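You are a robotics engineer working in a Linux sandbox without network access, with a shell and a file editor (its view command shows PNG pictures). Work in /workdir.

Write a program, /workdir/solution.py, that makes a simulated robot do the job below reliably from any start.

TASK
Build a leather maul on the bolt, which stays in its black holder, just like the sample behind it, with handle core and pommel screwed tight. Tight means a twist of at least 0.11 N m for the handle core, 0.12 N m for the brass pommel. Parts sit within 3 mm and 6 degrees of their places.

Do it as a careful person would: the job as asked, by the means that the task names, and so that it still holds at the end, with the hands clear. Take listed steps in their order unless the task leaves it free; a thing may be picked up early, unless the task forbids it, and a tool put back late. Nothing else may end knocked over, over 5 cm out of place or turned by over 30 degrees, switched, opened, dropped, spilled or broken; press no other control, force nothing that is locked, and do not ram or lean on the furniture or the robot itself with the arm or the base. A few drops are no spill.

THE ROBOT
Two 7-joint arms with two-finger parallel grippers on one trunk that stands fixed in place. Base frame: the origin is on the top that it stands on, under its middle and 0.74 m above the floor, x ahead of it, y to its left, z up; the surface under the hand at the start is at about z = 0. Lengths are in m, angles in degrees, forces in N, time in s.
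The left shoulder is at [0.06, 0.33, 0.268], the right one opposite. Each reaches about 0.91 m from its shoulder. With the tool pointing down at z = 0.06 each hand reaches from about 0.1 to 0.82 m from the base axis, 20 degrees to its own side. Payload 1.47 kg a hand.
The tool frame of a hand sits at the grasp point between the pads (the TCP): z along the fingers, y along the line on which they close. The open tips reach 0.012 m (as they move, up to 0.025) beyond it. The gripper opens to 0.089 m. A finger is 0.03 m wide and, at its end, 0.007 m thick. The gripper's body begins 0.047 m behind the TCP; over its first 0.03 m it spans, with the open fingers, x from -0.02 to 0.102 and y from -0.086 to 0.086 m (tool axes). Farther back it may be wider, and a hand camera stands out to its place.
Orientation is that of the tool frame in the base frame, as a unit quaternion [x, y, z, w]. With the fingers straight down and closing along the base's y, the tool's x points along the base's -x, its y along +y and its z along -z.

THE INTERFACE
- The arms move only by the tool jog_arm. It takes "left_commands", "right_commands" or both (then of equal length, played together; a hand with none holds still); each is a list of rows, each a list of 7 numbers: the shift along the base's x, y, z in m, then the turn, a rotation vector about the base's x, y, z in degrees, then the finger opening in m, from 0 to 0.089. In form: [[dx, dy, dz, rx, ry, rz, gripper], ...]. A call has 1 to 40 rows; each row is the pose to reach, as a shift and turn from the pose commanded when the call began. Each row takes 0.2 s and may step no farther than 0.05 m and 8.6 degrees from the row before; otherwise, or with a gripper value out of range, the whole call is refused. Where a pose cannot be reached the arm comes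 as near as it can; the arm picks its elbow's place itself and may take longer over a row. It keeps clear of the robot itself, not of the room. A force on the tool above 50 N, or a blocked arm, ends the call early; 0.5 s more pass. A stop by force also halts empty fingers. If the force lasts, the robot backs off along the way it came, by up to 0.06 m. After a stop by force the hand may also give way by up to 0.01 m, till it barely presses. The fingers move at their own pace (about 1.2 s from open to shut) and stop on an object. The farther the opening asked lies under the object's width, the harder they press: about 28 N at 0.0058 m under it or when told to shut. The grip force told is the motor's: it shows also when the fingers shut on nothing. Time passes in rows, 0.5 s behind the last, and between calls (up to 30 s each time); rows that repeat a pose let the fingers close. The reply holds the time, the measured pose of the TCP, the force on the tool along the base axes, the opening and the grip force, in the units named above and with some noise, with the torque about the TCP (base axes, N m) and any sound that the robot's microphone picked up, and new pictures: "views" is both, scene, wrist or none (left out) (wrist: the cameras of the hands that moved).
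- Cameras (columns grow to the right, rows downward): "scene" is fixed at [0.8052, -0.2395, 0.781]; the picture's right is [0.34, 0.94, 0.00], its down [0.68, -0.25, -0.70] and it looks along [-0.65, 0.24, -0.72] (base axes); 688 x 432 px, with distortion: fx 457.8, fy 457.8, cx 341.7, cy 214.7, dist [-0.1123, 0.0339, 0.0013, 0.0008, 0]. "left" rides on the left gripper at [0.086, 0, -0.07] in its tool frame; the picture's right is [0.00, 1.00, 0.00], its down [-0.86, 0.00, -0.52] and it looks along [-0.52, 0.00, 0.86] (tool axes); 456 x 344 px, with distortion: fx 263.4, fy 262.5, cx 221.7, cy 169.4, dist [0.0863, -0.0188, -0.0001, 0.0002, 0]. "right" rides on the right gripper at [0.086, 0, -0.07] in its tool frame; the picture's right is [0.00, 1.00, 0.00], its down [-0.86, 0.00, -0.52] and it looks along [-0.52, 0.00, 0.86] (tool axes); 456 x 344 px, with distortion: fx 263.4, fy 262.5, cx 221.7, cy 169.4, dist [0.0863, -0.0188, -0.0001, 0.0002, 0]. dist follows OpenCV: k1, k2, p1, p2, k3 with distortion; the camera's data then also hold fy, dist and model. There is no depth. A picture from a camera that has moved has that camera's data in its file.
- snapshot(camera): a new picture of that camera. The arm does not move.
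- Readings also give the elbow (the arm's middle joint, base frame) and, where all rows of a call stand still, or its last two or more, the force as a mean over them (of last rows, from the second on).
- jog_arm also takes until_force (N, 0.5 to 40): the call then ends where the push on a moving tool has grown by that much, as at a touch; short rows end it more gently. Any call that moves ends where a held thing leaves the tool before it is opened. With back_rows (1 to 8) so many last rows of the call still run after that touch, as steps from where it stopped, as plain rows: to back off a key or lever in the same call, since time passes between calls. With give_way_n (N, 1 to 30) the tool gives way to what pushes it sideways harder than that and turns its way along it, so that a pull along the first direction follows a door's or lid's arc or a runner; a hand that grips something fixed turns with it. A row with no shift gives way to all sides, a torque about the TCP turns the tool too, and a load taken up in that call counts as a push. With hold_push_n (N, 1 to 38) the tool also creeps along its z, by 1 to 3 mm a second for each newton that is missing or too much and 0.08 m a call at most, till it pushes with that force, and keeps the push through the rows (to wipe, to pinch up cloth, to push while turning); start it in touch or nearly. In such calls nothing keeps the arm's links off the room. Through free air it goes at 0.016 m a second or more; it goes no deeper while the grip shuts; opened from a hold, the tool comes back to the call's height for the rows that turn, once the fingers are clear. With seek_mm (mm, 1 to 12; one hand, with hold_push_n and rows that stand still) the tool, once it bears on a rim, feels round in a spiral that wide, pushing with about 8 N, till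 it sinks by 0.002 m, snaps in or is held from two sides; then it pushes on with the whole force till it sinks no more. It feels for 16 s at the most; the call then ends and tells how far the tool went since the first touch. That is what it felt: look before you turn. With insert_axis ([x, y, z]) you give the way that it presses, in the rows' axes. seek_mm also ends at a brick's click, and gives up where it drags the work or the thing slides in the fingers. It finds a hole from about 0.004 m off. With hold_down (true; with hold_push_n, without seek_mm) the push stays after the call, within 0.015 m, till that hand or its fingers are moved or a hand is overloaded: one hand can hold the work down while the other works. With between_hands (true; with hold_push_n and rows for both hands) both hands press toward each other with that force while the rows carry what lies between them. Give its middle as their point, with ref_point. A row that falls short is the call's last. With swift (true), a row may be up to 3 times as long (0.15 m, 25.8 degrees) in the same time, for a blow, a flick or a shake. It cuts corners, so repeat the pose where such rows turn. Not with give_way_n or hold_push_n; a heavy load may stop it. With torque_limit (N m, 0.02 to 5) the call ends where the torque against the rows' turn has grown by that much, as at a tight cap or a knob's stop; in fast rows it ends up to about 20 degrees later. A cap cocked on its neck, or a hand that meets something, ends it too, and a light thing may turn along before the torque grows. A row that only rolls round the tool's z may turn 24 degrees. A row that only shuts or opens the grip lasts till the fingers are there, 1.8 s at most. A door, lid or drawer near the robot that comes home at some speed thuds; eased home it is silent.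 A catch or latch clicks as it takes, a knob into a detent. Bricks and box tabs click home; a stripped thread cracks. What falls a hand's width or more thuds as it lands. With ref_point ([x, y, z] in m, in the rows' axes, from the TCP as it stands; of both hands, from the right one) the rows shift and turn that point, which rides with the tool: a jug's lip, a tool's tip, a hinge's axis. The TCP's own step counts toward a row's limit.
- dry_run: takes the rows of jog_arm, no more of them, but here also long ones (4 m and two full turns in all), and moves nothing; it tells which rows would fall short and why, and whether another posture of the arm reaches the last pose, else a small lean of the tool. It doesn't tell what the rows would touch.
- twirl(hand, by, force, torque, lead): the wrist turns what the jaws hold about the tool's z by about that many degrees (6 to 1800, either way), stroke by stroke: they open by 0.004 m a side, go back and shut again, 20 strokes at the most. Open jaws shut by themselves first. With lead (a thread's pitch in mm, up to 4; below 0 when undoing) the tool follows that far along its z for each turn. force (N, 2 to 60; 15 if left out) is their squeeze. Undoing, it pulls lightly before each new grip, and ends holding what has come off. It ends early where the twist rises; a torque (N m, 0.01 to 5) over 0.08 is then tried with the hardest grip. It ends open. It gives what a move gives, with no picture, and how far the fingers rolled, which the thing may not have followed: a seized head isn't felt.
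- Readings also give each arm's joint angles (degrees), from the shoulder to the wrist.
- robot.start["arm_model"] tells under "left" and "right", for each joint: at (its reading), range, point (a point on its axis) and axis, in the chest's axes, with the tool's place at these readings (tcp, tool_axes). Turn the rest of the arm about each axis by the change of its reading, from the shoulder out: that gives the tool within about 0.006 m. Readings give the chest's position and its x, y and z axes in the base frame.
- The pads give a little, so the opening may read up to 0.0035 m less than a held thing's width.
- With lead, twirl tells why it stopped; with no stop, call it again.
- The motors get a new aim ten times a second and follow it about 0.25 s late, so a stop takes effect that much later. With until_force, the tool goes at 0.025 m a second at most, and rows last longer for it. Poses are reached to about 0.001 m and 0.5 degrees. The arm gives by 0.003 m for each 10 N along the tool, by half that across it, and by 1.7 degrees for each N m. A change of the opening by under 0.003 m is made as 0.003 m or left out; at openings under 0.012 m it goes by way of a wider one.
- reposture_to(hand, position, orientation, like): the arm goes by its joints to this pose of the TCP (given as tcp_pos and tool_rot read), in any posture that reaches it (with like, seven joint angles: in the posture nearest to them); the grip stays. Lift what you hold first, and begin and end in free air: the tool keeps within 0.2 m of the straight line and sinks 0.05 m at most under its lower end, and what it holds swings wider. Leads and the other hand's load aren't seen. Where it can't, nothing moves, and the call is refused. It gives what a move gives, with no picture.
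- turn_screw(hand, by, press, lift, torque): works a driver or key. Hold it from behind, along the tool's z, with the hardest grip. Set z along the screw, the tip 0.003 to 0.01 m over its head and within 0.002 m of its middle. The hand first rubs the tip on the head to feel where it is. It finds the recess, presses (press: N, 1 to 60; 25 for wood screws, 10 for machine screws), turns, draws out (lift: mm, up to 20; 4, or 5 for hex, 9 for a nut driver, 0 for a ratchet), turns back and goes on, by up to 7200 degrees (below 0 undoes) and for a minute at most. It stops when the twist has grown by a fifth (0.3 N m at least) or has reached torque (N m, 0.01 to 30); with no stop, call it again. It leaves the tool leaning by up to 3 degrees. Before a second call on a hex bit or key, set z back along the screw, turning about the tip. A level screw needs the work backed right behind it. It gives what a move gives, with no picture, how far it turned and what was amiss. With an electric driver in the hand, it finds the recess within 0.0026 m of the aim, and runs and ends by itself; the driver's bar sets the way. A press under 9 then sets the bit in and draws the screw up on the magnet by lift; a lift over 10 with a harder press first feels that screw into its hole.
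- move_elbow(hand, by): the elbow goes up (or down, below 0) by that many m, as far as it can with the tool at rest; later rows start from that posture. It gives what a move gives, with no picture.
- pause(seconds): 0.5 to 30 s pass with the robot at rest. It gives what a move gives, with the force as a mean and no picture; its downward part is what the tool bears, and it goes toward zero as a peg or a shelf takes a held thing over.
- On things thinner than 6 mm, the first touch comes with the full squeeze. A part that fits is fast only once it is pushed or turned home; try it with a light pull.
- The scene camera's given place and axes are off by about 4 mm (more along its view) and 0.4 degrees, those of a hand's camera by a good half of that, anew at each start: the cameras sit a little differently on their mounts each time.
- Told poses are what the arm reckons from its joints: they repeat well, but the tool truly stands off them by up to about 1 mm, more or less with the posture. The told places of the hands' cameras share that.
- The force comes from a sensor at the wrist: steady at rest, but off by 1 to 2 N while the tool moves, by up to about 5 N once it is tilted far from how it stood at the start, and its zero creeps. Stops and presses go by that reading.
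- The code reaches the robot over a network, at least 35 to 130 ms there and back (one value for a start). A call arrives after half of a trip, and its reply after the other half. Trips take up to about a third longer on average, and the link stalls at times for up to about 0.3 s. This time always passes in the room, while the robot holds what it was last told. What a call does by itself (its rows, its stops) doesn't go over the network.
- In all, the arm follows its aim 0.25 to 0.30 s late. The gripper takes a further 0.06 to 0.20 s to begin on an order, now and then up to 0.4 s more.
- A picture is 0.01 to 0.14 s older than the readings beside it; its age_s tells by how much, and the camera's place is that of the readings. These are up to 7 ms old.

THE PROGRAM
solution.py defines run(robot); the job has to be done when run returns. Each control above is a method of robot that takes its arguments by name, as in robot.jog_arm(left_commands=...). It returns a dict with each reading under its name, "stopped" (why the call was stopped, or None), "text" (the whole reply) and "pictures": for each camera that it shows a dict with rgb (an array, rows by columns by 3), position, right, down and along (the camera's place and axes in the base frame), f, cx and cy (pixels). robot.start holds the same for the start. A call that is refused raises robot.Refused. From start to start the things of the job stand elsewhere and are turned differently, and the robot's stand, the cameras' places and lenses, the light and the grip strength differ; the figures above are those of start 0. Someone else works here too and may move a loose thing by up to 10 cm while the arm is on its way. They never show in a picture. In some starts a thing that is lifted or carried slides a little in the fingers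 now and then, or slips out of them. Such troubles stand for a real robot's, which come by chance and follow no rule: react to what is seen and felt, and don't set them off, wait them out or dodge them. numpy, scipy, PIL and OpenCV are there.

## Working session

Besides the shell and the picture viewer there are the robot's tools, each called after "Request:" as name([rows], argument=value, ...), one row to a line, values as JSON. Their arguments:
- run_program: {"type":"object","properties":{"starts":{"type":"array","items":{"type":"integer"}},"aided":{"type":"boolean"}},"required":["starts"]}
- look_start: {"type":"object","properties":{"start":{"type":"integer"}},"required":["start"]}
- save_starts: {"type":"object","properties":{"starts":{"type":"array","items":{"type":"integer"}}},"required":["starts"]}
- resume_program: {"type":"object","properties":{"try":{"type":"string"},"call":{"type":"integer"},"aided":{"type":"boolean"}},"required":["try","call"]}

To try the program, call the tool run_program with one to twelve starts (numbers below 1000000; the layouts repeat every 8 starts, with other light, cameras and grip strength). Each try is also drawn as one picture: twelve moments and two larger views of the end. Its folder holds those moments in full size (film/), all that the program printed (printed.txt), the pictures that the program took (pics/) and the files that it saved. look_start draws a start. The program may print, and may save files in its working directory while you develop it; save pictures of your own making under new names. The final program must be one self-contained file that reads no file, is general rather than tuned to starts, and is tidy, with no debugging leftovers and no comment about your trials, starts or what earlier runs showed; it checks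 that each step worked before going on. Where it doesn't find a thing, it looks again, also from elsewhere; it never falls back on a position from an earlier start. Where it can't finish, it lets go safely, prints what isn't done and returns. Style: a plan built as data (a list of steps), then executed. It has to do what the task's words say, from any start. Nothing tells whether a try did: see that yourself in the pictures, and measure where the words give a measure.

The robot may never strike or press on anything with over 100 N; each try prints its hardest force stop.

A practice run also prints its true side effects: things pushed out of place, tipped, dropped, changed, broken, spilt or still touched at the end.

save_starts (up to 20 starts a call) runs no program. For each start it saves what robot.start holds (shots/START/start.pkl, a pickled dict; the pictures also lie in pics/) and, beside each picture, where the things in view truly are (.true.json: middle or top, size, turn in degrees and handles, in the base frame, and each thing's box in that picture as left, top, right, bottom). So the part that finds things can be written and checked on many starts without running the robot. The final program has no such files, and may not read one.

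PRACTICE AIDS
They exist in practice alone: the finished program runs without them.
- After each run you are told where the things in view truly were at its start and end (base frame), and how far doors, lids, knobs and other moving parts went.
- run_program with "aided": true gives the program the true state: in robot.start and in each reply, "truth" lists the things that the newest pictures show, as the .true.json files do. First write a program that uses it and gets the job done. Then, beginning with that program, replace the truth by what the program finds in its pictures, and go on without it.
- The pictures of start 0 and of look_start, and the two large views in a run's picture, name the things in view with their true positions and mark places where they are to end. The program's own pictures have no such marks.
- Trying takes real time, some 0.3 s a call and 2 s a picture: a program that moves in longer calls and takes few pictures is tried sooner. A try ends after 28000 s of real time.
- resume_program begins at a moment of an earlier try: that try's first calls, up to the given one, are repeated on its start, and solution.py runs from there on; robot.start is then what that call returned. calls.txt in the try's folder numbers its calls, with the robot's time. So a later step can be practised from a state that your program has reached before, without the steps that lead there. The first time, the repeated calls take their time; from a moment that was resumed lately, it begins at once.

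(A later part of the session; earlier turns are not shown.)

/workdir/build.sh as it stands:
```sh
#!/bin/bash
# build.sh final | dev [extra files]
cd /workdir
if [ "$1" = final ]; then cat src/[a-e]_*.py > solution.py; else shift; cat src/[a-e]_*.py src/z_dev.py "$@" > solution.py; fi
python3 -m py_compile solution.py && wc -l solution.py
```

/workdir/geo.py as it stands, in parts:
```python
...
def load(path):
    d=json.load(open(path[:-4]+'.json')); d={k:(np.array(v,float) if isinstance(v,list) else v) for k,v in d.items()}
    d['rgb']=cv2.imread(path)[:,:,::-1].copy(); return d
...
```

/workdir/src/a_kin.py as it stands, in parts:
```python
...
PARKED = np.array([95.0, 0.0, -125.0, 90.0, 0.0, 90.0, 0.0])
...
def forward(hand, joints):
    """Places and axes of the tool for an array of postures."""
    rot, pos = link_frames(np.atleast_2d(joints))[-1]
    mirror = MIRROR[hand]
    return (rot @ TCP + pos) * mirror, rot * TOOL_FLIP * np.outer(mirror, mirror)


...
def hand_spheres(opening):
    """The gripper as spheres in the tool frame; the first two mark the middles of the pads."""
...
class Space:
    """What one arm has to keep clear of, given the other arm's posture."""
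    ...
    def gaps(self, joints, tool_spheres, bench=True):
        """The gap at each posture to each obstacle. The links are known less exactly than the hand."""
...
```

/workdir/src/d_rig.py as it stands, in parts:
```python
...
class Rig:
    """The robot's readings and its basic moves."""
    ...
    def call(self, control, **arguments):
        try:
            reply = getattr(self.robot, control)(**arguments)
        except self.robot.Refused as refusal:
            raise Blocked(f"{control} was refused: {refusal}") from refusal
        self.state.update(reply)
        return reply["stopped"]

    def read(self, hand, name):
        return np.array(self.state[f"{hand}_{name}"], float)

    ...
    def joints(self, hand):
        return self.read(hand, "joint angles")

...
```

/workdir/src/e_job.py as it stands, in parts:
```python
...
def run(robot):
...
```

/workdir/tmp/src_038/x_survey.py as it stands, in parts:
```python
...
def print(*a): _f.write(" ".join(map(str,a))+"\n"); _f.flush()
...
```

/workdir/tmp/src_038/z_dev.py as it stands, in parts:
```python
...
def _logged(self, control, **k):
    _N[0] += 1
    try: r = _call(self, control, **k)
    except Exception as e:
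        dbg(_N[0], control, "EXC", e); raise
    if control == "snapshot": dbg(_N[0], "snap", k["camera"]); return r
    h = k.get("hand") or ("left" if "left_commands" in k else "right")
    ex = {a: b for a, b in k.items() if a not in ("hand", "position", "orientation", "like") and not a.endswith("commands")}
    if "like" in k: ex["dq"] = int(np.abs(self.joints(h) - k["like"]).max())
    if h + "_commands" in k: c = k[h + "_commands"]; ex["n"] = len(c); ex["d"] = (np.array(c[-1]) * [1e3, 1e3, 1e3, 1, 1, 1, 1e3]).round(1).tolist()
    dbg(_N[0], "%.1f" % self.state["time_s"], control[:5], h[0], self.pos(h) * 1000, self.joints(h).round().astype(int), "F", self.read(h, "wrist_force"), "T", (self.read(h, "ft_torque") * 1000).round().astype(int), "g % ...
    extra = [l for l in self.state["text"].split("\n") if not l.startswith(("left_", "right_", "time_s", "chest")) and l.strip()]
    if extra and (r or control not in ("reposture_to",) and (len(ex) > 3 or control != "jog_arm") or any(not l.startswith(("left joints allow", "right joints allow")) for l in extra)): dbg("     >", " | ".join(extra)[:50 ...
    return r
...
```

Request:
run_program(starts=[0,1,4,7], aided=true)

```text
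start 0: the program ran to its end; ended at 866 s after 394 calls; force stops 0; side effects: none; picture: runs/039_start0/film.png
truly, at the start (base frame, m): wide brass plate middle [0.24, -0.314, 0.004], turned 92.0 degrees; largest rawhide disc middle [0.234, -0.114, 0.007], turned 112.0 degrees; large rawhide disc middle [0.138, -0.096, 0.007], turned 60.0 degrees; middling rawhide disc middle [0.106, -0.215, 0.007], turned 57.0 degrees; small rawhide disc middle [0.336, -0.086, 0.007], turned 126.0 degrees; smallest rawhide disc middle [0.208, -0.199, 0.007], turned 72.0 degrees; steel spacer middle [0.351, -0.321, 0.004], turned 129.0 degrees; leather washer middle [0.101, 0.114, 0.005], turned 100.0 degrees; leather washer middle [0.356, 0.021, 0.005], turned 120.0 degrees; leather washer middle [0.119, 0.179, 0.005], turned 95.0 degrees; leather washer middle [0.333, 0.329, 0.005], turned 92.0 degrees; leather washer middle [0.242, 0.103, 0.005], turned 126.0 degrees; leather washer middle [0.15, 0.245, 0.005], turned 68.0 degrees; leather washer middle [0.373, 0.211, 0.005], turned 88.0 degrees; leather washer middle [0.33, 0.275, 0.005], turned 105.0 degrees; leather washer middle [0.253, 0.242, 0.005], turned 110.0 degrees
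truly, at the end (base frame, m): largest rawhide disc middle [0.225, 0.0, 0.037], turned 117.0 degrees; large rawhide disc middle [0.24, -0.154, 0.007], turned -123.0 degrees; middling rawhide disc middle [0.106, -0.215, 0.007], turned 57.0 degrees; small rawhide disc middle [0.336, -0.086, 0.007], turned 126.0 degrees; smallest rawhide disc middle [0.322, -0.117, 0.015], turned 112.0 degrees; steel spacer middle [0.4, -0.16, 0.004], turned 146.0 degrees; leather washer middle [0.101, 0.114, 0.005], turned 100.0 degrees; leather washer middle [0.395, 0.015, 0.005], turned -129.0 degrees; leather washer middle [0.119, 0.179, 0.005], turned 95.0 degrees; leather washer middle [0.389, 0.034, 0.012], turned 159.0 degrees; leather washer middle [0.242, 0.103, 0.005], turned 126.0 degrees; leather washer middle [0.15, 0.245, 0.005], turned 68.0 degrees; leather washer middle [0.373, 0.211, 0.005], turned 88.0 degrees; leather washer middle [0.337, -0.23, 0.005], turned -24.0 degrees; leather washer middle [0.253, 0.242, 0.005], turned 110.0 degrees; leather washer middle [0.138, 0.002, 0.005], turned 123.0 degrees
DROP 54 mm rawhide disc on holder (holder) at [179. -32.] from 4 call 105
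  OK in 34 calls; surplus {}
DROP 42 mm rawhide disc on 46 mm rawhide disc (part) at [ 324. -114.] from 4 call 164
  FAILED the 42 mm rawhide disc is out of reach
the brown washer, or something near it, is not where it was; trying again
DROP brown washer on 54 mm rawhide disc (top) at [ 318. -219.] from 4 call 189
the brown washer is no longer where it was; trying again
the place for the brown washer is not free; trying again
  OK in 73 calls; surplus {'46 mm rawhide disc': 1, '42 mm rawhide disc': -1}
DROP brown washer on holder (holder) at [252. -58.] from 4 call 269
  OK in 32 calls; surplus {'46 mm rawhide disc': 1, '42 mm rawhide disc': -1}
DROP brown washer on tan washer (part) at [374.  19.] from 98 call 307
the brown washer, or something near it, is not where it was; trying again
  OK in 36 calls; surplus {'46 mm rawhide disc': 1, '42 mm rawhide disc': -1, 'tan washer': -1}
DROP steel spacer on brown washer (part) at [ 296. -209.] from 51 call 370
  OK in 16 calls; surplus {'46 mm rawhide disc': 1, '42 mm rawhide disc': -1, 'tan washer': -1}

start 1: the program ran to its end; ended at 1013 s after 448 calls; force stops 0; side effects: none; picture: runs/039_start1/film.png
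truly, at the start (base frame, m): wide brass plate middle [0.148, -0.208, 0.004], turned 121.0 degrees; largest rawhide disc middle [0.416, -0.108, 0.007], turned 84.0 degrees; large rawhide disc middle [0.249, -0.116, 0.007], turned 92.0 degrees; small rawhide disc middle [0.385, -0.026, 0.007], turned 69.0 degrees; smallest rawhide disc middle [0.332, -0.097, 0.007], turned 97.0 degrees; steel spacer middle [0.395, -0.204, 0.004], turned 112.0 degrees; leather washer middle [0.222, 0.265, 0.005], turned 88.0 degrees; leather washer middle [0.302, 0.054, 0.005], turned 122.0 degrees; leather washer middle [0.093, 0.093, 0.005], turned 70.0 degrees; leather washer middle [0.372, 0.289, 0.005], turned 65.0 degrees; leather washer middle [0.261, 0.128, 0.005], turned 85.0 degrees; leather washer middle [0.174, 0.196, 0.005], turned 95.0 degrees; leather washer middle [0.34, 0.124, 0.005], turned 61.0 degrees; leather washer middle [0.292, 0.318, 0.005], turned 88.0 degrees; leather washer middle [0.32, 0.218, 0.005], turned 68.0 degrees; leather washer middle [0.109, -0.003, 0.005], turned 65.0 degrees
truly, at the end (base frame, m): wide brass plate middle [0.225, 0.0, 0.026], turned 137.0 degrees; largest rawhide disc middle [0.225, 0.001, 0.037], turned 76.0 degrees; large rawhide disc middle [0.251, -0.17, 0.007], turned 84.0 degrees; middling rawhide disc middle [0.016, -0.236, 0.007], turned 126.0 degrees; small rawhide disc middle [0.385, -0.026, 0.007], turned 69.0 degrees; smallest rawhide disc middle [0.332, -0.097, 0.007], turned 97.0 degrees; steel spacer middle [0.395, -0.204, 0.004], turned 112.0 degrees; leather washer middle [0.402, 0.19, 0.005], turned 69.0 degrees; leather washer middle [0.192, 0.19, 0.005], turned 141.0 degrees; leather washer middle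 [0.093, 0.093, 0.005], turned 70.0 degrees; leather washer middle [0.372, 0.289, 0.005], turned 65.0 degrees; leather washer middle [0.374, 0.197, 0.01], turned -132.0 degrees; leather washer middle [0.326, 0.24, 0.011], turned 94.0 degrees; leather washer middle [0.341, 0.11, 0.005], turned 72.0 degrees; leather washer middle [0.292, 0.318, 0.005], turned 88.0 degrees; leather washer middle [0.32, 0.219, 0.005], turned 68.0 degrees
DROP black washer on holder (holder) at [240. -59.] from 57 call 108
the black washer is no longer where it was; trying again
  OK in 39 calls; surplus {}
DROP tan washer on brown washer (part) at [324. 236.] from 4 call 171
the tan washer is no longer where it was; trying again
the fingers met something beside the tan washer; trying again
  OK in 39 calls; surplus {'brown washer': -1}
DROP 54 mm rawhide disc on red washer (top) at [326. 124.] from 31 call 237
the 54 mm rawhide disc lies upside down; trying again
the 54 mm rawhide disc is no longer where it was; trying again
the place for the 54 mm rawhide disc is not free; trying again
  OK in 58 calls; surplus {'brown washer': -1}
DROP red washer on holder (holder) at [242. -65.] from 100 call 322
  OK in 39 calls; surplus {'brown washer': -1}
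DROP red washer on brown washer (part) at [375. 271.] from 4 call 368
the fingers did not close on the red washer; trying again
the red washer, or something near it, is not where it was; trying again
  OK in 45 calls; surplus {'brown washer': -2}
DROP red washer on black washer (part) at [376. 197.] from 4 call 420
  OK in 20 calls; surplus {'brown washer': -1}

start 4: the program ran to its end; ended at 2104 s after 566 calls; force stops 0; side effects: none; picture: runs/039_start4/film.png
truly, at the start (base frame, m): wide brass plate middle [0.123, -0.227, 0.004], turned 89.0 degrees; largest rawhide disc middle [0.244, -0.123, 0.007], turned 78.0 degrees; large rawhide disc middle [0.123, -0.046, 0.007], turned 65.0 degrees; middling rawhide disc middle [0.198, -0.293, 0.007], turned 66.0 degrees; small rawhide disc middle [0.327, -0.05, 0.007], turned 85.0 degrees; smallest rawhide disc middle [0.3, -0.237, 0.007], turned 85.0 degrees; steel spacer middle [0.331, -0.322, 0.004], turned 125.0 degrees; leather washer middle [0.104, 0.119, 0.005], turned 116.0 degrees; leather washer middle [0.294, 0.055, 0.005], turned 123.0 degrees; leather washer middle [0.126, 0.194, 0.005], turned 105.0 degrees; leather washer middle [0.317, 0.354, 0.005], turned 99.0 degrees; leather washer middle [0.256, 0.114, 0.005], turned 100.0 degrees; leather washer middle [0.197, 0.243, 0.005], turned 78.0 degrees; leather washer middle [0.4, 0.238, 0.005], turned 82.0 degrees; leather washer middle [0.334, 0.292, 0.005], turned 90.0 degrees; leather washer middle [0.357, 0.159, 0.005], turned 67.0 degrees
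truly, at the end (base frame, m): wide brass plate middle [0.224, 0.0, 0.026], turned 108.0 degrees; largest rawhide disc middle [0.22, -0.15, 0.007], turned 136.0 degrees; large rawhide disc middle [0.123, -0.046, 0.007], turned 65.0 degrees; middling rawhide disc middle [0.4, -0.22, 0.007], turned 90.0 degrees; small rawhide disc middle [0.327, -0.05, 0.007], turned 85.0 degrees; smallest rawhide disc middle [0.3, -0.237, 0.007], turned 85.0 degrees; steel spacer middle [0.2, 0.14, 0.004], turned 80.0 degrees; leather washer middle [0.104, 0.119, 0.005], turned 116.0 degrees; leather washer middle [0.294, 0.055, 0.005], turned 123.0 degrees; leather washer middle [0.126, 0.194, 0.005], turned 105.0 degrees; leather washer middle [0.317, 0.354, 0.005], turned 99.0 degrees; leather washer middle [0.309, 0.071, 0.011], turned 163.0 degrees; leather washer middle [0.197, 0.243, 0.005], turned 78.0 degrees; leather washer middle [0.401, 0.07, 0.005], turned 73.0 degrees; leather washer middle [0.334, 0.292, 0.005], turned 90.0 degrees; leather washer middle [0.357, 0.159, 0.005], turned 67.0 degrees
DROP 58 mm rawhide disc on holder (holder) at [220. -56.] from 4 call 100
  OK in 32 calls; surplus {}
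DROP red washer on tan washer (part) at [307.  68.] from 4 call 159
the red washer is no longer where it was; trying again
  OK in 36 calls; surplus {'tan washer': -1}
DROP steel spacer on brown washer (top) at [338. 302.] from 70 call 224
the steel spacer is no longer where it was; trying again
the steel spacer is no longer where it was; trying again
the steel spacer is no longer where it was; trying again
the steel spacer is no longer where it was; trying again
reposture_to was refused: it found no way there; nothing moved; trying again
reposture_to was refused: it found no way there; nothing moved; trying again
reposture_to was refused: it found no way there; nothing moved; trying again
reposture_to was refused: it found no way there; nothing moved; trying again
reposture_to was refused: it found no way there; nothing moved; trying again
  FAILED reposture_to was refused: it found no way there; nothing moved
reposture_to was refused: it found no way there; nothing moved; trying again
reposture_to was refused: it found no way there; nothing moved; trying again
reposture_to was refused: it found no way there; nothing moved; trying again
reposture_to was refused: it found no way there; nothing moved; trying again
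reposture_to was refused: it found no way there; nothing moved; trying again
reposture_to was refused: it found no way there; nothing moved; trying again
reposture_to was refused: it found no way there; nothing moved; trying again
reposture_to was refused: it found no way there; nothing moved; trying again
no free way was found for the left arm; trying again
  FAILED reposture_to was refused: it found no way there; nothing moved
DROP tan washer on black washer (part) at [293. 183.] from 4 call 353
  OK in 145 calls; surplus {'tan washer': -1}
DROP 50 mm rawhide disc on 58 mm rawhide disc (part) at [ 190. -171.] from 4 call 523
the left arm was stopped (left hand): the held thing left the tool; the commanded pose is now the measured one; trying again
the 50 mm rawhide disc has slipped out of the fingers; trying again
  OK in 35 calls; surplus {'tan washer': -1}

start 7: the program ran to its end; ended at 1148 s after 523 calls; force stops 0; side effects: none; picture: runs/039_start7/film.png
truly, at the start (base frame, m): wide brass plate middle [0.198, -0.22, 0.004], turned 88.0 degrees; largest rawhide disc middle [0.4, -0.22, 0.007], turned 98.0 degrees; large rawhide disc middle [0.128, 0.004, 0.007], turned 93.0 degrees; middling rawhide disc middle [0.12, -0.253, 0.007], turned 95.0 degrees; small rawhide disc middle [0.43, -0.009, 0.007], turned 54.0 degrees; smallest rawhide disc middle [0.26, -0.128, 0.007], turned 63.0 degrees; steel spacer middle [0.298, -0.283, 0.004], turned 103.0 degrees; leather washer middle [0.162, 0.207, 0.005], turned 67.0 degrees; leather washer middle [0.379, 0.113, 0.005], turned 124.0 degrees; leather washer middle [0.27, 0.243, 0.005], turned 64.0 degrees; leather washer middle [0.383, 0.317, 0.005], turned 107.0 degrees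; leather washer middle [0.199, 0.071, 0.005], turned 65.0 degrees; leather washer middle [0.206, 0.272, 0.005], turned 63.0 degrees; leather washer middle [0.415, 0.256, 0.005], turned 70.0 degrees; leather washer middle [0.302, 0.356, 0.005], turned 95.0 degrees; leather washer middle [0.47, 0.137, 0.005], turned 59.0 degrees
truly, at the end (base frame, m): wide brass plate middle [0.275, 0.0, 0.026], turned 110.0 degrees; largest rawhide disc middle [0.4, -0.22, 0.007], turned 98.0 degrees; large rawhide disc middle [0.128, 0.004, 0.007], turned 93.0 degrees; middling rawhide disc middle [0.12, -0.253, 0.007], turned 95.0 degrees; small rawhide disc middle [0.43, -0.009, 0.007], turned 54.0 degrees; smallest rawhide disc middle [0.26, -0.128, 0.007], turned 63.0 degrees; steel spacer middle [0.298, -0.283, 0.004], turned 103.0 degrees; leather washer middle [0.162, 0.207, 0.005], turned 67.0 degrees; leather washer middle [0.38, 0.091, 0.005], turned 124.0 degrees; leather washer middle [0.381, -0.099, 0.005], turned 14.0 degrees; leather washer middle [0.21, 0.12, 0.005], turned 113.0 degrees; leather washer middle [0.301, 0.138, 0.005], turned 35.0 degrees; leather washer middle [0.206, 0.272, 0.005], turned 63.0 degrees; leather washer middle [0.415, 0.256, 0.005], turned 70.0 degrees; leather washer middle [0.302, 0.356, 0.005], turned 95.0 degrees; leather washer middle [0.17, -0.08, 0.005], turned 41.0 degrees
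the brown washer, or something near it, is not where it was; trying again
DROP brown washer on holder (holder) at [257. -64.] from 4 call 81
the brown washer is no longer where it was; trying again
  OK in 27 calls; surplus {}
DROP tan washer on brown washer (part) at [ 350. -141.] from 4 call 134
  OK in 47 calls; surplus {}
DROP red washer on brown washer (top) at [ 362. -108.] from 4 call 207
the place for the red washer is not free; trying again
  OK in 46 calls; surplus {}
DROP brown washer on holder (holder) at [229. -12.] from 4 call 278
  OK in 34 calls; surplus {}
DROP brass pommel on brown washer (part) at [ 336. -131.] from 4 call 367
the left arm was stopped (left hand): the held thing left the tool; the commanded pose is now the measured one; trying again
the brass pommel has slipped out of the fingers; trying again
  OK in 77 calls; surplus {}
DROP brass pommel on brown washer (part) at [272. 217.] from 83 call 451
  OK in 64 calls; surplus {}
```

```bash
cd /workdir && f(){ grep -n "^  note\|^  odd\|^##\|^  found\|^  grasp\|^  spot\|===== search" runs/039_start$1/dbg.txt | cut -c1-190; }; f 0 | sed -n 8,62p; echo; f 4 | sed -n 10,50p
```

```text
129:  note 54 mm rawhide disc [174.6 -33.1   5.5] [-19.  -1.  98.] replacing ['54 mm rawhide disc']
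130:  found [('54 mm rawhide disc', [175.0, -33.0, 5.0], [-0.19, -0.01, 0.98])]
131:  grasp 54 mm rawhide disc [174.6 -33.1] left tilt -10 clear 5 [ 18  12  50 145   0  30  71]
142:  spot [ 320. -200.    0.] tilt -22.0 standing -22 clear 20
151:  note 54 mm rawhide disc [ 320. -200.    0.] [  0.   0. 100.] replacing []
154:  grasp 54 mm rawhide disc [ 320. -200.] left tilt 0 clear 20 [ 64  38   0  98   0  44 104]
166:##   OK in 34 calls; surplus {}
167:  spot [ 320. -200.    0.] tilt 0.0 standing 0 clear 20
174:  note 54 mm rawhide disc [ 320. -200.    0.] [  0.   0. 100.] replacing []
177:  grasp 42 mm rawhide disc [ 208.6 -198. ] left tilt 0 clear 20 [ 74  31   0 110   0  39 104]
195:## DROP 42 mm rawhide disc on 46 mm rawhide disc (part) at [ 324. -114.] from 4 call 164
196:===== search 42 mm rawhide disc after call 164 real 556
199:  odd [('smallest rawhide disc', 322.0, -117.0, 15.0, 'tilt', 27)]
202:  note 42 mm rawhide disc [245.2 -36.1   8.5] [ -0. -99. -14.] replacing []
203:  found [('42 mm rawhide disc', [245.0, -36.0, 8.0], [-0.0, -0.99, -0.14])]
204:##   FAILED the 42 mm rawhide disc is out of reach
205:  grasp brown washer [329.3 270.5] left tilt 0 clear 20 [ 12  -9   0 168   0  21  72]
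210:## the brown washer, or something near it, is not where it was; trying again
211:  grasp brown washer [330.5 275.5] left tilt 0 clear 20 [ 11  -9   0 168   0  21  81]
229:## DROP brown washer on 54 mm rawhide disc (top) at [ 318. -219.] from 4 call 189
230:===== search brown washer after call 189 real 703
233:  odd [('leather washer', 318.0, -219.0, 19.0, 'tilt', 0)]
237:  note brown washer [ 313.5 -224.8    0. ] [  0.   0. 100.] replacing []
238:  note brown washer [ 316.3 -219.5   12. ] [24.  8. 97.] replacing ['brown washer']
239:  found [('brown washer', [316.0, -219.0, 12.0], [0.24, 0.08, 0.97]), ('brown washer', [119.0, 179.0, 0.0], [0.0, 0.0, 1.0]), ('brown washer', [253.0, 242.0, 0.0], [0.0, 0.0, 1.0]), ('br
240:  grasp 54 mm rawhide disc [ 320.3 -200.4] left tilt 0 clear 16 [ 64  38   0  98   0  44 -31]
252:  spot [ 240. -150.    0.] tilt 0.0 standing 0 clear 20
255:  note 50 mm rawhide disc [ 326.1 -114.8    0. ] [  0.   0. 100.] replacing []
260:  note 54 mm rawhide disc [ 240. -150.    0.] [  0.   0. 100.] replacing []
263:  grasp brown washer [ 316.3 -219.5] left tilt 0 clear 20 [ 65  39   0  93   0  47 -98]
267:  odd [('leather washer', 236.0, -169.0, 19.0, 'tilt', 0)]
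272:## the brown washer is no longer where it was; trying again
273:===== search brown washer after call 220 real 828
278:  note brown washer [ 228.4 -164.2    0. ] [  0.   0. 100.] replacing ['54 mm rawhide disc']
282:  note brown washer [ 228.2 -172.5    0. ] [  0.   0. 100.] replacing ['brown washer']
283:  note brown washer [ 233.6 -169.3   12.2] [37.  2. 93.] replacing ['brown washer']
284:  found [('brown washer', [234.0, -169.0, 12.0], [0.37, 0.02, 0.93]), ('brown washer', [119.0, 179.0, 0.0], [0.0, 0.0, 1.0]), ('brown washer', [253.0, 242.0, 0.0], [0.0, 0.0, 1.0]), ('br
285:  grasp brown washer [ 233.6 -169.3] left tilt 0 clear 20 [ 71  27   0 115   0  38  74]
297:  spot [ 230. -170.    0.] tilt 10.0 standing 10 clear 20
301:  note 54 mm rawhide disc [ 240.5 -153.3    0. ] [  0.   0. 100.] replacing []
302:## the place for the brown washer is not free; trying again
303:  spot [ 320. -220.    0.] tilt 10.0 standing 10 clear 20
312:  note brown washer [ 320. -220.    0.] [  0.   0. 100.] replacing []
315:  grasp brown washer [333.7 329.2] left tilt 0 clear 20 [  0 -10   0 169   0  21  15]
328:##   OK in 73 calls; surplus {'46 mm rawhide disc': 1, '42 mm rawhide disc': -1}
336:## DROP brown washer on holder (holder) at [252. -58.] from 4 call 269
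337:===== search brown washer after call 269 real 1002
340:  odd [('leather washer', 250.0, -58.0, 10.0, 'tilt', 20)]
341:  note brown washer [250.3 -59.    0. ] [  0.   0. 100.] replacing []
344:  note brown washer [249.8 -57.    4.1] [  9. -25.  96.] replacing ['brown washer']
345:  found [('brown washer', [250.0, -57.0, 4.0], [0.09, -0.25, 0.96]), ('brown washer', [321.0, -222.0, 0.0], [0.0, 0.0, 1.0]), ('brown washer', [119.0, 179.0, 0.0], [0.0, 0.0, 1.0]), ('br
346:  grasp brown washer [249.8 -57. ] left tilt -30 clear 6 [ 70  33  -5 105   0  73  -6]
357:  spot [ 400. -180.    0.] tilt -10.0 standing -10 clear 20
365:  note brown washer [ 400. -180.    0.] [  0.   0. 100.] replacing []
368:  grasp brown washer [ 400. -180.] left tilt 0 clear 20 [ 56  42   0  91   0  47 -24]

122:  note 58 mm rawhide disc [219.4 -58.1   7.5] [  3. -21.  98.] replacing ['58 mm rawhide disc']
123:  found [('58 mm rawhide disc', [219.0, -58.0, 8.0], [0.03, -0.21, 0.98])]
124:  grasp 58 mm rawhide disc [219.4 -58.1] left tilt -10 clear 8 [ 75  18  -7 128   0  44 -12]
135:  spot [ 220. -150.    0.] tilt 4.0 standing 4 clear 20
143:  note 58 mm rawhide disc [ 220. -150.    0.] [  0.   0. 100.] replacing []
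146:  grasp 58 mm rawhide disc [ 220. -150.] left tilt 0 clear 20 [ 72  25   0 120   0  34  27]
157:##   OK in 32 calls; surplus {}
158:  spot [ 220. -150.    0.] tilt 0.0 standing 0 clear 20
166:  note 58 mm rawhide disc [ 220. -150.    0.] [  0.   0. 100.] replacing []
169:  grasp red washer [256.  113.9] left tilt 0 clear 20 [ 48  -6   0 165   0  21  28]
189:## DROP red washer on tan washer (part) at [307.  68.] from 4 call 159
190:===== search red washer after call 159 real 540
194:  odd [('leather washer', 309.0, 71.0, 11.0, 'tilt', 26)]
195:  note red washer [307.   71.2   0. ] [  0.   0. 100.] replacing ['tan washer']
198:  found [('red washer', [307.0, 71.0, 0.0], [0.0, 0.0, 1.0]), ('red washer', [400.0, 238.0, 0.0], [0.0, 0.0, 1.0])]
199:  grasp red washer [307.   71.2] right tilt 0 clear 20 [ 58  20   0 128   0  32  -2]
214:## the red washer is no longer where it was; trying again
215:===== search red washer after call 178 real 647
219:  note red washer [307.6  71.2   0. ] [  0.   0. 100.] replacing []
223:  found [('red washer', [308.0, 71.0, 0.0], [0.0, 0.0, 1.0]), ('red washer', [400.0, 239.0, 0.0], [0.0, 0.0, 1.0])]
224:  grasp red washer [399.9 238.6] right tilt 0 clear 20 [59 52  0 74  0 55 74]
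236:##   OK in 36 calls; surplus {'tan washer': -1}
237:  spot [400.  70.   0.] tilt 0.0 standing 0 clear 20
245:  note red washer [400.  70.   0.] [  0.   0. 100.] replacing []
248:  grasp steel spacer [ 330.3 -322.1] right tilt 0 clear 20 [  2 -10   0 169   0  21  42]
269:## DROP steel spacer on brown washer (top) at [338. 302.] from 70 call 224
270:===== search steel spacer after call 224 real 801
273:  odd [('steel spacer', 338.0, 303.0, 14.0, 'tilt', 0)]
274:  note steel spacer [335.8 304.1   0. ] [  0.   0. 100.] replacing ['brown washer']
278:  found [('steel spacer', [336.0, 304.0, 0.0], [0.0, 0.0, 1.0])]
279:  grasp steel spacer [335.8 304.1] right tilt 0 clear 20 [ 66  59   0  60   0  61 116]
287:## the steel spacer is no longer where it was; trying again
288:===== search steel spacer after call 236 real 862
292:  note steel spacer [336.  303.8   0. ] [  0.   0. 100.] replacing []
297:  found [('steel spacer', [336.0, 304.0, 0.0], [0.0, 0.0, 1.0])]
298:  grasp steel spacer [336.  303.8] right tilt 0 clear 20 [ 47  65  37  58 -37  67 146]
306:## the steel spacer is no longer where it was; trying again
307:===== search steel spacer after call 250 real 946
311:  note steel spacer [335.9 304.1   0. ] [  0.   0. 100.] replacing []
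315:  found [('steel spacer', [336.0, 304.0, 0.0], [0.0, 0.0, 1.0])]
316:  grasp steel spacer [335.9 304.1] right tilt 0 clear 20 [ 86  65 -37  58  37  67 131]
```

```bash
cd /workdir && n=$(grep -n "EXC" runs/039_start4/dbg.txt | head -1 | cut -d: -f1); sed -n "$((n-14)),$((n+22))p" runs/039_start4/dbg.txt | cut -c1-200
```

```text
  grasp steel spacer [338.4 303. ] left tilt 0 clear 20 [ 128   22 -112  165   43   31  -89]
294 692.8 repos l [428.3 306.6 239.7] [ 129   31 -133  134   24   70  -92] F [-0.4 -0.1 -0.5] T [ 10 -40   0] g 49.9/0 {dq: 3} 
295 694.0 repos l [338.1 302.7 171.2] [ 136   50 -135  156   36   68  -90] F [-0.6 -0.3 -0.6] T [ 50 -70   0] g 49.9/0 {dq: 0} 
296 snap left
297 696.0 repos l [337.6 302.6  75.9] [ 134   35 -121  163   43   45  -91] F [-0.6  0.1 -0.2] T [-30 -70  10] g 49.9/0 {dq: 2} 
298 snap left
299 698.1 jog_a l [338.3 303.1  59.9] [ 131   31 -117  164   44   40  -91] F [-0.7 -0.1 -0.4] T [ 10 -90  10] g 49.9/0 {until_force: 6, n: 1, d: [-0.2, -0.1, -16.0, -0.0, -0.0, 0.0, 50.0]} 
300 700.3 jog_a l [338.3 303.   36. ] [ 126   24 -110  164   44   32  -90] F [-0.4  0.  -0.3] T [  0 -50   0] g 49.9/0 {until_force: 6, n: 8, d: [0.0, 0.0, -24.0, 0.0, -0.0, -0.0, 50.0]} 
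301 702.3 jog_a l [338.3 303.   36.1] [ 126   24 -110  164   44   32  -90] F [-0.5  0.  -0.1] T [  0 -50   0] g 36.7/27 {n: 2, d: [0.0, 0.0, 0.0, 0.0, 0.0, 0.0, 30.0]} 
302 snap left
303 703.9 jog_a l [337.9 302.9  76.2] [ 133   35 -120  163   44   46  -91] F [-0.6  0.  -1.2] T [-10 -80   0] g 36.7/27 {n: 4, d: [0.2, 0.1, 40.0, 0.0, 0.0, -0.0, 30.0]} 
304 705.2 repos l [338.6 303.5 171.1] [ 136   50 -134  156   36   68  -91] F [-0.6  0.1 -1.4] T [-20 -70   0] g 36.7/28 {dq: 1} 
  spot [200. 140.   0.] tilt 4.0 standing 4 clear 20
305 707.3 repos l [262.3 289.9  75.8] [ 118   20 -103  151   15   70  -95] F [-0.5  0.  -1.1] T [ 40 -10 -10] g 36.7/27 {dq: 0} 
306 reposture_to EXC reposture_to was refused: it found no way there; nothing moved
## reposture_to was refused: it found no way there; nothing moved; trying again
  spot [200. 140.   0.] tilt 4.0 standing 4 clear 20
307 reposture_to EXC reposture_to was refused: it found no way there; nothing moved
## reposture_to was refused: it found no way there; nothing moved; trying again
  spot [200. 140.   0.] tilt 4.0 standing 4 clear 20
308 reposture_to EXC reposture_to was refused: it found no way there; nothing moved
## reposture_to was refused: it found no way there; nothing moved; trying again
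  spot [200. 140.   0.] tilt 4.0 standing 4 clear 20
309 reposture_to EXC reposture_to was refused: it found no way there; nothing moved
## reposture_to was refused: it found no way there; nothing moved; trying again
  spot [200. 140.   0.] tilt 4.0 standing 4 clear 20
310 reposture_to EXC reposture_to was refused: it found no way there; nothing moved
## reposture_to was refused: it found no way there; nothing moved; trying again
  spot [200. 140.   0.] tilt 4.0 standing 4 clear 20
311 reposture_to EXC reposture_to was refused: it found no way there; nothing moved
##   FAILED reposture_to was refused: it found no way there; nothing moved
  spot [200. 140.   0.] tilt 4.0 standing 4 clear 20
312 reposture_to EXC reposture_to was refused: it found no way there; nothing moved
## reposture_to was refused: it found no way there; nothing moved; trying again
  spot [200. 140.   0.] tilt 4.0 standing 4 clear 20
313 reposture_to EXC reposture_to was refused: it found no way there; nothing moved
## reposture_to was refused: it found no way there; nothing moved; trying again
```

```bash
cd /workdir && n=$(grep -n "no free way" runs/039_start4/dbg.txt | head -1 | cut -d: -f1); sed -n "$((n-3)),$((n+8))p" runs/039_start4/dbg.txt | cut -c1-200; grep -h "refused\|no free way" runs/0[23]*/printed.txt | sort | uniq -c; cat > tmp/t1.py <<'E'
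import sys; sys.path.insert(0,'.')
import subprocess; subprocess.run('cat src/[a-e]_*.py > tmp/sol.py',shell=True)
sys.path.insert(0,'tmp')
from sol import *
import pickle
np.set_printoptions(precision=1,suppress=True,linewidth=200)
S=pickle.load(open('runs/039_start4/states.pkl','rb'))
print(sorted(S))
q=np.array([118,20,-103,151,15,70,-95.])
sp=Space('left',PARKED,[])
print(sp.gaps(q,hand_spheres(0.037))*1000)
q0=np.array([136,50,-134,156,36,68,-91.])
for t in np.linspace(0,2.5,11):
    qq=q0+(q-q0)*t; print(t,qq,forward('left',qq)[0]*1000,sp.gaps(qq,hand_spheres(0.037))[0]*1000)
E
python3 tmp/t1.py
```

```text
319 reposture_to EXC reposture_to was refused: it found no way there; nothing moved
## reposture_to was refused: it found no way there; nothing moved; trying again
  spot [200. 140.   0.] tilt 4.0 standing 4 clear 20
## no free way was found for the left arm; trying again
  spot [200. 140.   0.] tilt 4.0 standing 4 clear 20
320 747.3 repos l [273.5 236.1  66.5] [ 80   8 -63 144  14  70 -93] F [-0.8  0.4 -1.3] T [-10   0  40] g 36.7/27 {dq: 3} 
321 748.8 repos l [321.3 174.8 122.4] [ 60  -1 -41 137  16  72 -94] F [-0.7  0.2 -1.2] T [-20 -20  30] g 36.7/27 {dq: 11} 
322 750.6 repos l [373.3 143.  221. ] [ 15 -12   7 130  16  73 -95] F [-0.9  0.2 -1.2] T [-40 -80  40] g 36.7/27 {dq: 0} 
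323 752.1 repos l [399.6 120.  284.2] [-17 -21  42 123  15  74 -93] F [-0.8 -0.1 -1.1] T [   0 -100    0] g 36.7/28 {dq: 3} 
324 753.7 repos l [301.1 145.5 115.3] [ -43    0   77  136    5   71 -114] F [-0.8  0.3 -1.1] T [  0 -50   0] g 36.7/28 {dq: 4} 
325 reposture_to EXC reposture_to was refused: it found no way there; nothing moved
##   FAILED reposture_to was refused: it found no way there; nothing moved
      2   FAILED reposture_to was refused: it found no way there; nothing moved
      1 no free way was found for the left arm; trying again
      1 no free way was found for the right arm; trying again
     17 reposture_to was refused: it found no way there; nothing moved; trying again
[44, 100, 159, 178, 224, 236, 250, 264, 287, 353, 427, 523, 541, 566]
[[ 29.1 116.1  80.4  95.9  80.4 124.1  40.7 286.3 287.2 497.7 502.8 121.  122.8]]
0.0 [ 136.   50. -134.  156.   36.   68.  -91.] [[338.  303.9 168.5]] [ 28.8 111.7 177.5  52.1  91.1 102.9 144.2 377.2 369.3 594.7 525.3 230.2 107.5]
0.25 [ 131.5   42.5 -126.2  154.8   30.8   68.5  -92. ] [[317.3 309.1 133.7]] [ 28.9 117.2 145.1  78.6  85.6 107.7 105.3 362.5 357.  571.3 529.6 193.4 118.5]
0.5 [ 127.    35.  -118.5  153.5   25.5   69.   -93. ] [[295.8 308.4 106.8]] [ 29.  122.8 117.2  84.6  88.5 112.8  75.2 346.8 344.9 546.9 535.1 162.2 131.3]
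0.75 [ 122.5   27.5 -110.8  152.2   20.2   69.5  -94. ] [[276.1 302.3  87.4]] [ 29.1 121.6  95.3  90.5  87.7 118.3  53.9 315.5 315.6 522.  524.9 137.7 133.4]
1.0 [ 118.   20. -103.  151.   15.   70.  -95.] [[260.3 291.3  75. ]] [ 29.1 116.1  80.4  95.9  80.4 124.1  40.7 286.3 287.2 497.7 502.8 121.  122.8]
1.25 [113.5  12.5 -95.2 149.8   9.8  70.5 -96. ] [[249.7 276.3  69.1]] [ 29.2 114.9  73.7 100.4  99.3 130.1  34.9 260.9 261.5 475.3 480.4 113.  116.4]
1.5 [109.    5.  -87.5 148.5   4.5  71.  -97. ] [[245.3 257.9  69.4]] [ 29.2 118.1  76.   98.6 122.  136.3  35.5 241.8 240.6 456.7 459.5 115.  118. ]
1.75 [104.5  -2.5 -79.8 147.2  -0.8  71.5 -98. ] [[247.6 237.4  76.4]] [ 29.3 125.9  87.3  96.7 142.  142.7  41.8 231.2 227.1 443.7 441.7 127.  127.7]
2.0 [100. -10. -72. 146.  -6.  72. -99.] [[256.5 216.1  90.5]] [ 29.3 138.2 107.1  95.3 142.  133.2  55.9 231.1 223.1 437.8 428.2 148.3 145. ]
2.25 [  95.5  -17.5  -64.2  144.8  -11.2   72.5 -100. ] [[271.3 195.6 112.7]] [ 29.3 154.7 134.3  94.4 142.  110.1  79.1 241.9 229.8 440.4 419.9 178.  168.2]
2.5 [  91.   -25.   -56.5  143.5  -16.5   73.  -101. ] [[290.9 178.1 144.1]] [ 29.3 167.5 168.   94.  142.   86.5 112.5 263.  247.2 452.4 417.3 215.2 187.9]
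```

```bash
cd /workdir && n=$(grep -n "^325 " runs/039_start4/dbg.txt | head -1 | cut -d: -f1); sed -n "$((n)),$((n+45))p" runs/039_start4/dbg.txt | grep -v "^##\|spot" | cut -c1-130; sed -n 300,312p runs/039_start4/calls.txt; sed -i 's/dbg(_N\[0\], control, "EXC", e); raise/dbg(_N[0], control, "EXC", e, np.array(k.get("position", [0])) * 1000, np.round(k.get("like", [0]))); raise/' src/z_dev.py
cat > src/x_ref.py <<'E'

def _experiment(robot):
    rig = Rig(robot); h = "left"
    q = rig.joints(h); print(q, rig.pos(h))
    def tryit(goal, like=True):
        pos, axes = forward(h, goal)
        k = dict(like=list(goal)) if like else {}
        try:
            rig.call("reposture_to", hand=h, position=pos[0].tolist(), orientation=Rotation.from_matrix(axes[0]).as_quat().tolist(), **k)
            print("ok", np.round(goal), (pos[0] * 1000).round(), rig.joints(h).round())
            pos, axes = forward(h, q)
            rig.call("reposture_to", hand=h, position=pos[0].tolist(), orientation=Rotation.from_matrix(axes[0]).as_quat().tolist(), like=q.tolist())
        except Blocked as e: print("NO", np.round(goal), (pos[0] * 1000).round(), str(e)[-40:])
    d = np.array([-18, -30, 31, -5, -21, 2, -4.])
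    for t in (1.0, 0.8, 0.6, 0.4, 0.2): tryit(q + d * t)
E
./build.sh dev src/x_ref.py
```

```text
325 reposture_to EXC reposture_to was refused: it found no way there; nothing moved
326 755.7 repos l [281.5 176.4 119.4] [  -8  -14   47  145    3   68 -116] F [-0.6  0.1 -1.1] T [ 20 -50 -30] g 36.7/28 {dq: 2} 
327 757.1 repos l [259.9 172.  149.7] [  22  -29   22  154    2   65 -120] F [-0.7  0.2 -1.5] T [  0 -80 -20] g 36.7/27 {dq: 0} 
328 758.6 repos l [203.8 140.6 161.2] [  55  -44   -5  164    0   62 -124] F [-0.7  0.3 -1.2] T [-60 -90  10] g 36.7/28 {dq: 0} 
329 snap left
  note tan washer [294.1  55.    0. ] [  0.   0. 100.] replacing ['red washer']
330 760.4 repos l [204.6 141.2  65.6] [  56  -27   -7  173    0   37 -125] F [-0.7  0.  -1.1] T [  0 -80   0] g 36.7/28 {dq: 0} 
331 762.0 jog_a l [201.2 141.   40.3] [  57  -21   -7  174    1   29 -126] F [-0.7  0.2 -1.1] T [-40 -80   0] g 36.7/28 {until_for
332 764.9 jog_a l [201.5 140.7  27.2] [  58  -16   -8  174    2   24 -127] F [-0.8  0.1 -0.5] T [ -40 -120   10] g 36.7/27 {until_
     > left joints allow a turn about the tool's z of: [90.0, -290.0] | stopped in row 11 (left hand): the force on the tool chang
333 766.3 jog_a l [201.5 140.7  27.2] [  58  -16   -8  174    2   24 -127] F [-0.9  0.3 -0.3] T [ -60 -110   10] g 49.9/0 {n: 2, d
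  note steel spacer [200. 140.   0.] [  0.   0. 100.] replacing []
334 768.5 jog_a l [204.9 139.8  66.4] [  56  -27   -7  172    0   37 -125] F [-0.8  0.3 -0.4] T [-50 -90  10] g 49.9/0 {n: 4, d: [
335 769.8 repos l [204.5 139.6 160.5] [  55  -44   -5  164    0   61 -123] F [-0.6  0.4 -0.6] T [-70 -60  10] g 49.9/0 {dq: 0} 
  grasp tan washer [139.4  53.6] left tilt 0 clear 20 [  74   -7    0  166    0   21 -121]
336 773.9 jog_a l [204.5 139.6 160.4] [  55  -43   -5  164    0   61 -123] F [-0.7  0.2 -0.4] T [-40 -80  10] g 44.1/0 {n: 2, d: [
337 775.1 repos l [139.8  53.2 161.3] [  74  -32    0  158    0   55 -121] F [-0.8  0.1 -0.3] T [-40 -90   0] g 44.1/0 {dq: 0} 
338 snap left
339 777.0 repos l [139.9  53.   66.6] [  73  -17    1  165    0   32 -121] F [-0.6  0.   0.1] T [-30 -80  20] g 44.1/0 {dq: 0} 
340 snap left
341 778.4 jog_a l [139.9  53.5  50.6] [  73  -13    1  166    0   28 -121] F [-0.7  0.2 -0.3] T [-50 -90  20] g 44.1/0 {until_forc
342 780.6 jog_a l [140.   53.1  25.9] [  73   -7    1  166    0   21 -121] F [-0.8  0.6 -0.5] T [-100  -90   10] g 44.1/0 {until_f
343 782.8 jog_a l [140.   53.2  26. ] [  73   -7    1  166    0   21 -121] F [-0.7  0.5 -0.2] T [-80 -80  10] g 31.6/27 {n: 2, d: 
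344 snap left
345 784.4 jog_a l [139.4  53.6  66.3] [  73  -17    1  165    0   32 -121] F [-0.8  0.3 -0.6] T [ -70 -110    0] g 31.6/27 {n: 4, 
346 785.7 repos l [139.2  53.2 161.2] [  73  -32    1  158    1   55 -121] F [-1.   0.3 -0.7] T [ -60 -140    0] g 31.6/27 {dq: 0}
347 788.4 repos l [228.9 105.  167.5] [ 52 -34   1 158   1  56 -67] F [-0.9  0.4 -0.3] T [ -70 -120    0] g 31.6/27 {dq: 0} 
348 790.3 repos l [292.6 183.1 174.4] [ 31 -37   1 158   1  58 -13] F [-0.9  0.2 -0.5] T [ -50 -120   10] g 31.6/28 {dq: 1} 
349 791.8 repos l [292.9 182.7  59.5] [ 31 -18   2 168   1  30 -14] F [-0.7  0.2 -0.4] T [-40 -80  10] g 31.6/27 {dq: 1} 
350 793.2 jog_a l [292.4 182.9  39.8] [ 31 -13   2 168   1  25 -14] F [-1.   0.4 -0.4] T [ -60 -150   10] g 31.6/27 {until_force: 
351 794.7 jog_a l [292.4 182.9  39.7] [ 31 -13   2 168   1  25 -14] F [-1.1  0.4 -0.4] T [ -60 -150   10] g 43.7/0 {n: 2, d: [0.0,
352 795.7 jog_a l [292.3 183.1  60.1] [ 31 -18   2 168   1  30 -14] F [-0.8  0.3 -0.4] T [ -50 -110   10] g 43.7/0 {n: 2, d: [-0.0
353 797.1 repos l [293.  183.1 174.3] [ 32 -37   0 158   0  58 -13] F [-1.   0.2 -0.7] T [ -30 -130    0] g 43.7/0 {dq: 0} 
===== search tan washer after call 353 real 1450
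354 798.5 repos l [329.7 269.8 259.7] [ 12 -40   0 146   0  74  12] F [-1.1  0.3 -0.6] T [ -50 -150    0] g 43.7/0 {dq: 0} 
355 snap left
  note brown washer [334.2 292.    0. ] [  0.   0. 100.] replacing []
356 815.4 repos l [329.5  90.7 260.1] [ 42 -22  -1 134   0  69  42] F [-1.2  0.4 -0.7] T [ -70 -160    0] g 43.7/0 {dq: 0} 
357 snap left
  note red washer [307.6  71.6   0. ] [  0.   0. 100.] replacing ['tan washer']
  note tan washer [292.1 182.    6.2] [ 24. -29.  93.] replacing []
358 836.7 repos l [190.3  89.6 259.9] [ 59 -41   2 147   1  75  60] F [-1.2  0.4 -0.5] T [ -70 -150   10] g 43.7/0 {dq: 2} 
359 snap left
300 700.3 s jog_arm
301 702.3 s jog_arm
302 702.5 s snapshot
303 703.9 s jog_arm
304 705.2 s reposture_to
305 707.3 s reposture_to
306 747.3 s reposture_to
307 748.8 s reposture_to
308 750.6 s reposture_to
309 752.1 s reposture_to
310 753.7 s reposture_to
311 755.7 s reposture_to
312 757.1 s reposture_to
1925 solution.py
```

Request:
resume_program(try="039_start4", call=305)

```text
start 4: the program ran to its end; ended at 712 s after 7 calls; force stops 0; side effects: ml shim is still touched; picture: runs/040_start4/film.png
truly, at the start (base frame, m): wide brass plate middle [0.123, -0.227, 0.004], turned 89.0 degrees; largest rawhide disc middle [0.244, -0.123, 0.007], turned 78.0 degrees; large rawhide disc middle [0.123, -0.046, 0.007], turned 65.0 degrees; middling rawhide disc middle [0.198, -0.293, 0.007], turned 66.0 degrees; small rawhide disc middle [0.327, -0.05, 0.007], turned 85.0 degrees; smallest rawhide disc middle [0.3, -0.237, 0.007], turned 85.0 degrees; steel spacer middle [0.331, -0.322, 0.004], turned 125.0 degrees; leather washer middle [0.104, 0.119, 0.005], turned 116.0 degrees; leather washer middle [0.294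, 0.055, 0.005], turned 123.0 degrees; leather washer middle [0.126, 0.194, 0.005], turned 105.0 degrees; leather washer middle [0.317, 0.354, 0.005], turned 99.0 degrees; leather washer middle [0.256, 0.114, 0.005], turned 100.0 degrees; leather washer middle [0.197, 0.243, 0.005], turned 78.0 degrees; leather washer middle [0.4, 0.238, 0.005], turned 82.0 degrees; leather washer middle [0.334, 0.292, 0.005], turned 90.0 degrees; leather washer middle [0.357, 0.159, 0.005], turned 67.0 degrees
truly, at the end (base frame, m): wide brass plate middle [0.224, 0.0, 0.026], turned 108.0 degrees; largest rawhide disc middle [0.22, -0.15, 0.007], turned 136.0 degrees; large rawhide disc middle [0.123, -0.046, 0.007], turned 65.0 degrees; middling rawhide disc middle [0.198, -0.293, 0.007], turned 66.0 degrees; small rawhide disc middle [0.327, -0.05, 0.007], turned 85.0 degrees; smallest rawhide disc middle [0.3, -0.237, 0.007], turned 85.0 degrees; leather washer middle [0.104, 0.119, 0.005], turned 116.0 degrees; leather washer middle [0.294, 0.055, 0.005], turned 123.0 degrees; leather washer middle [0.126, 0.194, 0.005], turned 105.0 degrees; leather washer middle [0.317, 0.354, 0.005], turned 99.0 degrees; leather washer middle [0.309, 0.071, 0.011], turned 163.0 degrees; leather washer middle [0.197, 0.243, 0.005], turned 78.0 degrees; leather washer middle [0.401, 0.07, 0.005], turned 73.0 degrees; leather washer middle [0.334, 0.292, 0.005], turned 90.0 degrees; leather washer middle [0.357, 0.159, 0.005], turned 67.0 degrees; leather washer middle [0.14, 0.054, 0.005], turned 114.0 degrees
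[ 118.2   20.  -103.4  150.9   15.3   69.9  -94.6] [0.3 0.3 0.1]
NO [100. -10. -72. 146.  -6.  72. -99.] [257. 215.  91.] ed: it found no way there; nothing moved
NO [104.  -4. -79. 147.  -2.  72. -98.] [250. 232.  79.] ed: it found no way there; nothing moved
NO [107.   2. -85. 148.   3.  71. -97.] [247. 249.  72.] ed: it found no way there; nothing moved
ok [111.   8. -91. 149.   7.  71. -96.] [248. 265.  69.] [111.   9. -91. 149.   8.  71. -97.]
ok [115.  14. -97. 150.  11.  70. -95.] [253. 279.  70.] [114.  15. -97. 150.  12.  70. -96.]
```

```bash
cd /workdir && python3 - <<'E'
s=open('src/x_ref.py').read()
s=s[:s.index('    d = np.array')]+'''    g = np.array([104, -4, -79, 147, -2, 72, -98.])
    for d in ([0,0,0,-15,0,0,0], [0,0,0,0,0,-30,0], [0,0,0,0,0,0,60], [-40,0,40,0,0,0,0], [-79,0,79,0,0,0,0], [0,-20,0,0,0,0,0], [0,-35,0,0,0,0,0], [0,0,0,0,15,0,0], [-20,0,0,0,0,0,0], [0,0,0,-30,0,0,0], [0,0,0,-30,0,-10,0]): tryit(g + d)
    tryit(g, False)
    rig.call("move_elbow", hand=h, by=0.2); print(rig.joints(h), rig.pos(h) * 1000)
'''
open('src/x_ref.py','w').write(s)
E
./build.sh dev src/x_ref.py
```

```text
1927 solution.py
```

Request:
resume_program(try="039_start4", call=305)

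```text
start 4: the program ran to its end; ended at 713 s after 14 calls; force stops 0; side effects: ml shim is still touched; picture: runs/041_start4/film.png
truly, at the start (base frame, m): wide brass plate middle [0.123, -0.227, 0.004], turned 89.0 degrees; largest rawhide disc middle [0.244, -0.123, 0.007], turned 78.0 degrees; large rawhide disc middle [0.123, -0.046, 0.007], turned 65.0 degrees; middling rawhide disc middle [0.198, -0.293, 0.007], turned 66.0 degrees; small rawhide disc middle [0.327, -0.05, 0.007], turned 85.0 degrees; smallest rawhide disc middle [0.3, -0.237, 0.007], turned 85.0 degrees; steel spacer middle [0.331, -0.322, 0.004], turned 125.0 degrees; leather washer middle [0.104, 0.119, 0.005], turned 116.0 degrees; leather washer middle [0.294, 0.055, 0.005], turned 123.0 degrees; leather washer middle [0.126, 0.194, 0.005], turned 105.0 degrees; leather washer middle [0.317, 0.354, 0.005], turned 99.0 degrees; leather washer middle [0.256, 0.114, 0.005], turned 100.0 degrees; leather washer middle [0.197, 0.243, 0.005], turned 78.0 degrees; leather washer middle [0.4, 0.238, 0.005], turned 82.0 degrees; leather washer middle [0.334, 0.292, 0.005], turned 90.0 degrees; leather washer middle [0.357, 0.159, 0.005], turned 67.0 degrees
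truly, at the end (base frame, m): wide brass plate middle [0.224, 0.0, 0.026], turned 108.0 degrees; largest rawhide disc middle [0.22, -0.15, 0.007], turned 136.0 degrees; large rawhide disc middle [0.123, -0.046, 0.007], turned 65.0 degrees; middling rawhide disc middle [0.198, -0.293, 0.007], turned 66.0 degrees; small rawhide disc middle [0.327, -0.05, 0.007], turned 85.0 degrees; smallest rawhide disc middle [0.3, -0.237, 0.007], turned 85.0 degrees; steel spacer middle [0.25, 0.294, 0.057], turned 163.0 degrees; leather washer middle [0.104, 0.119, 0.005], turned 116.0 degrees; leather washer middle [0.294, 0.055, 0.005], turned 123.0 degrees; leather washer middle [0.126, 0.194, 0.005], turned 105.0 degrees; leather washer middle [0.317, 0.354, 0.005], turned 99.0 degrees; leather washer middle [0.309, 0.071, 0.011], turned 163.0 degrees; leather washer middle [0.197, 0.243, 0.005], turned 78.0 degrees; leather washer middle [0.401, 0.07, 0.005], turned 73.0 degrees; leather washer middle [0.334, 0.292, 0.005], turned 90.0 degrees; leather washer middle [0.357, 0.159, 0.005], turned 67.0 degrees
[ 118.2   20.  -103.4  150.9   15.3   69.9  -94.6] [0.3 0.3 0.1]
NO [104.  -4. -79. 132.  -2.  72. -98.] [358. 189. 137.] ed: it found no way there; nothing moved
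NO [104.  -4. -79. 147.  -2.  42. -98.] [367. 176.  65.] ed: it found no way there; nothing moved
NO [104.  -4. -79. 147.  -2.  72. -38.] [248. 236.  79.] ed: it found no way there; nothing moved
NO [ 64.  -4. -39. 147.  -2.  72. -98.] [257. 237.  88.] ed: it found no way there; nothing moved
NO [ 25.  -4.   0. 147.  -2.  72. -98.] [263. 243.  91.] ed: it found no way there; nothing moved
NO [104. -24. -79. 147.  -2.  72. -98.] [233. 176. 106.] ed: it found no way there; nothing moved
NO [104. -39. -79. 147.  -2.  72. -98.] [224. 139. 139.] ed: it found no way there; nothing moved
NO [104.  -4. -79. 147.  13.  72. -98.] [229. 185.  86.] ed: it found no way there; nothing moved
NO [ 84.  -4. -79. 147.  -2.  72. -98.] [269. 306.  79.] ed: it found no way there; nothing moved
NO [104.  -4. -79. 117.  -2.  72. -98.] [451. 152. 224.] ed: it found no way there; nothing moved
NO [104.  -4. -79. 117.  -2.  62. -98.] [491. 133. 235.] ed: it found no way there; nothing moved
ok [104.  -4. -79. 147.  -2.  72. -98.] [248. 236.  79.] [ 119.    8.  -93.  147.    8.   73. -108.]
[ 133.6   10.2 -119.6  151.4    6.1   68.   -85.8] [261.8 290.   75.7]
```

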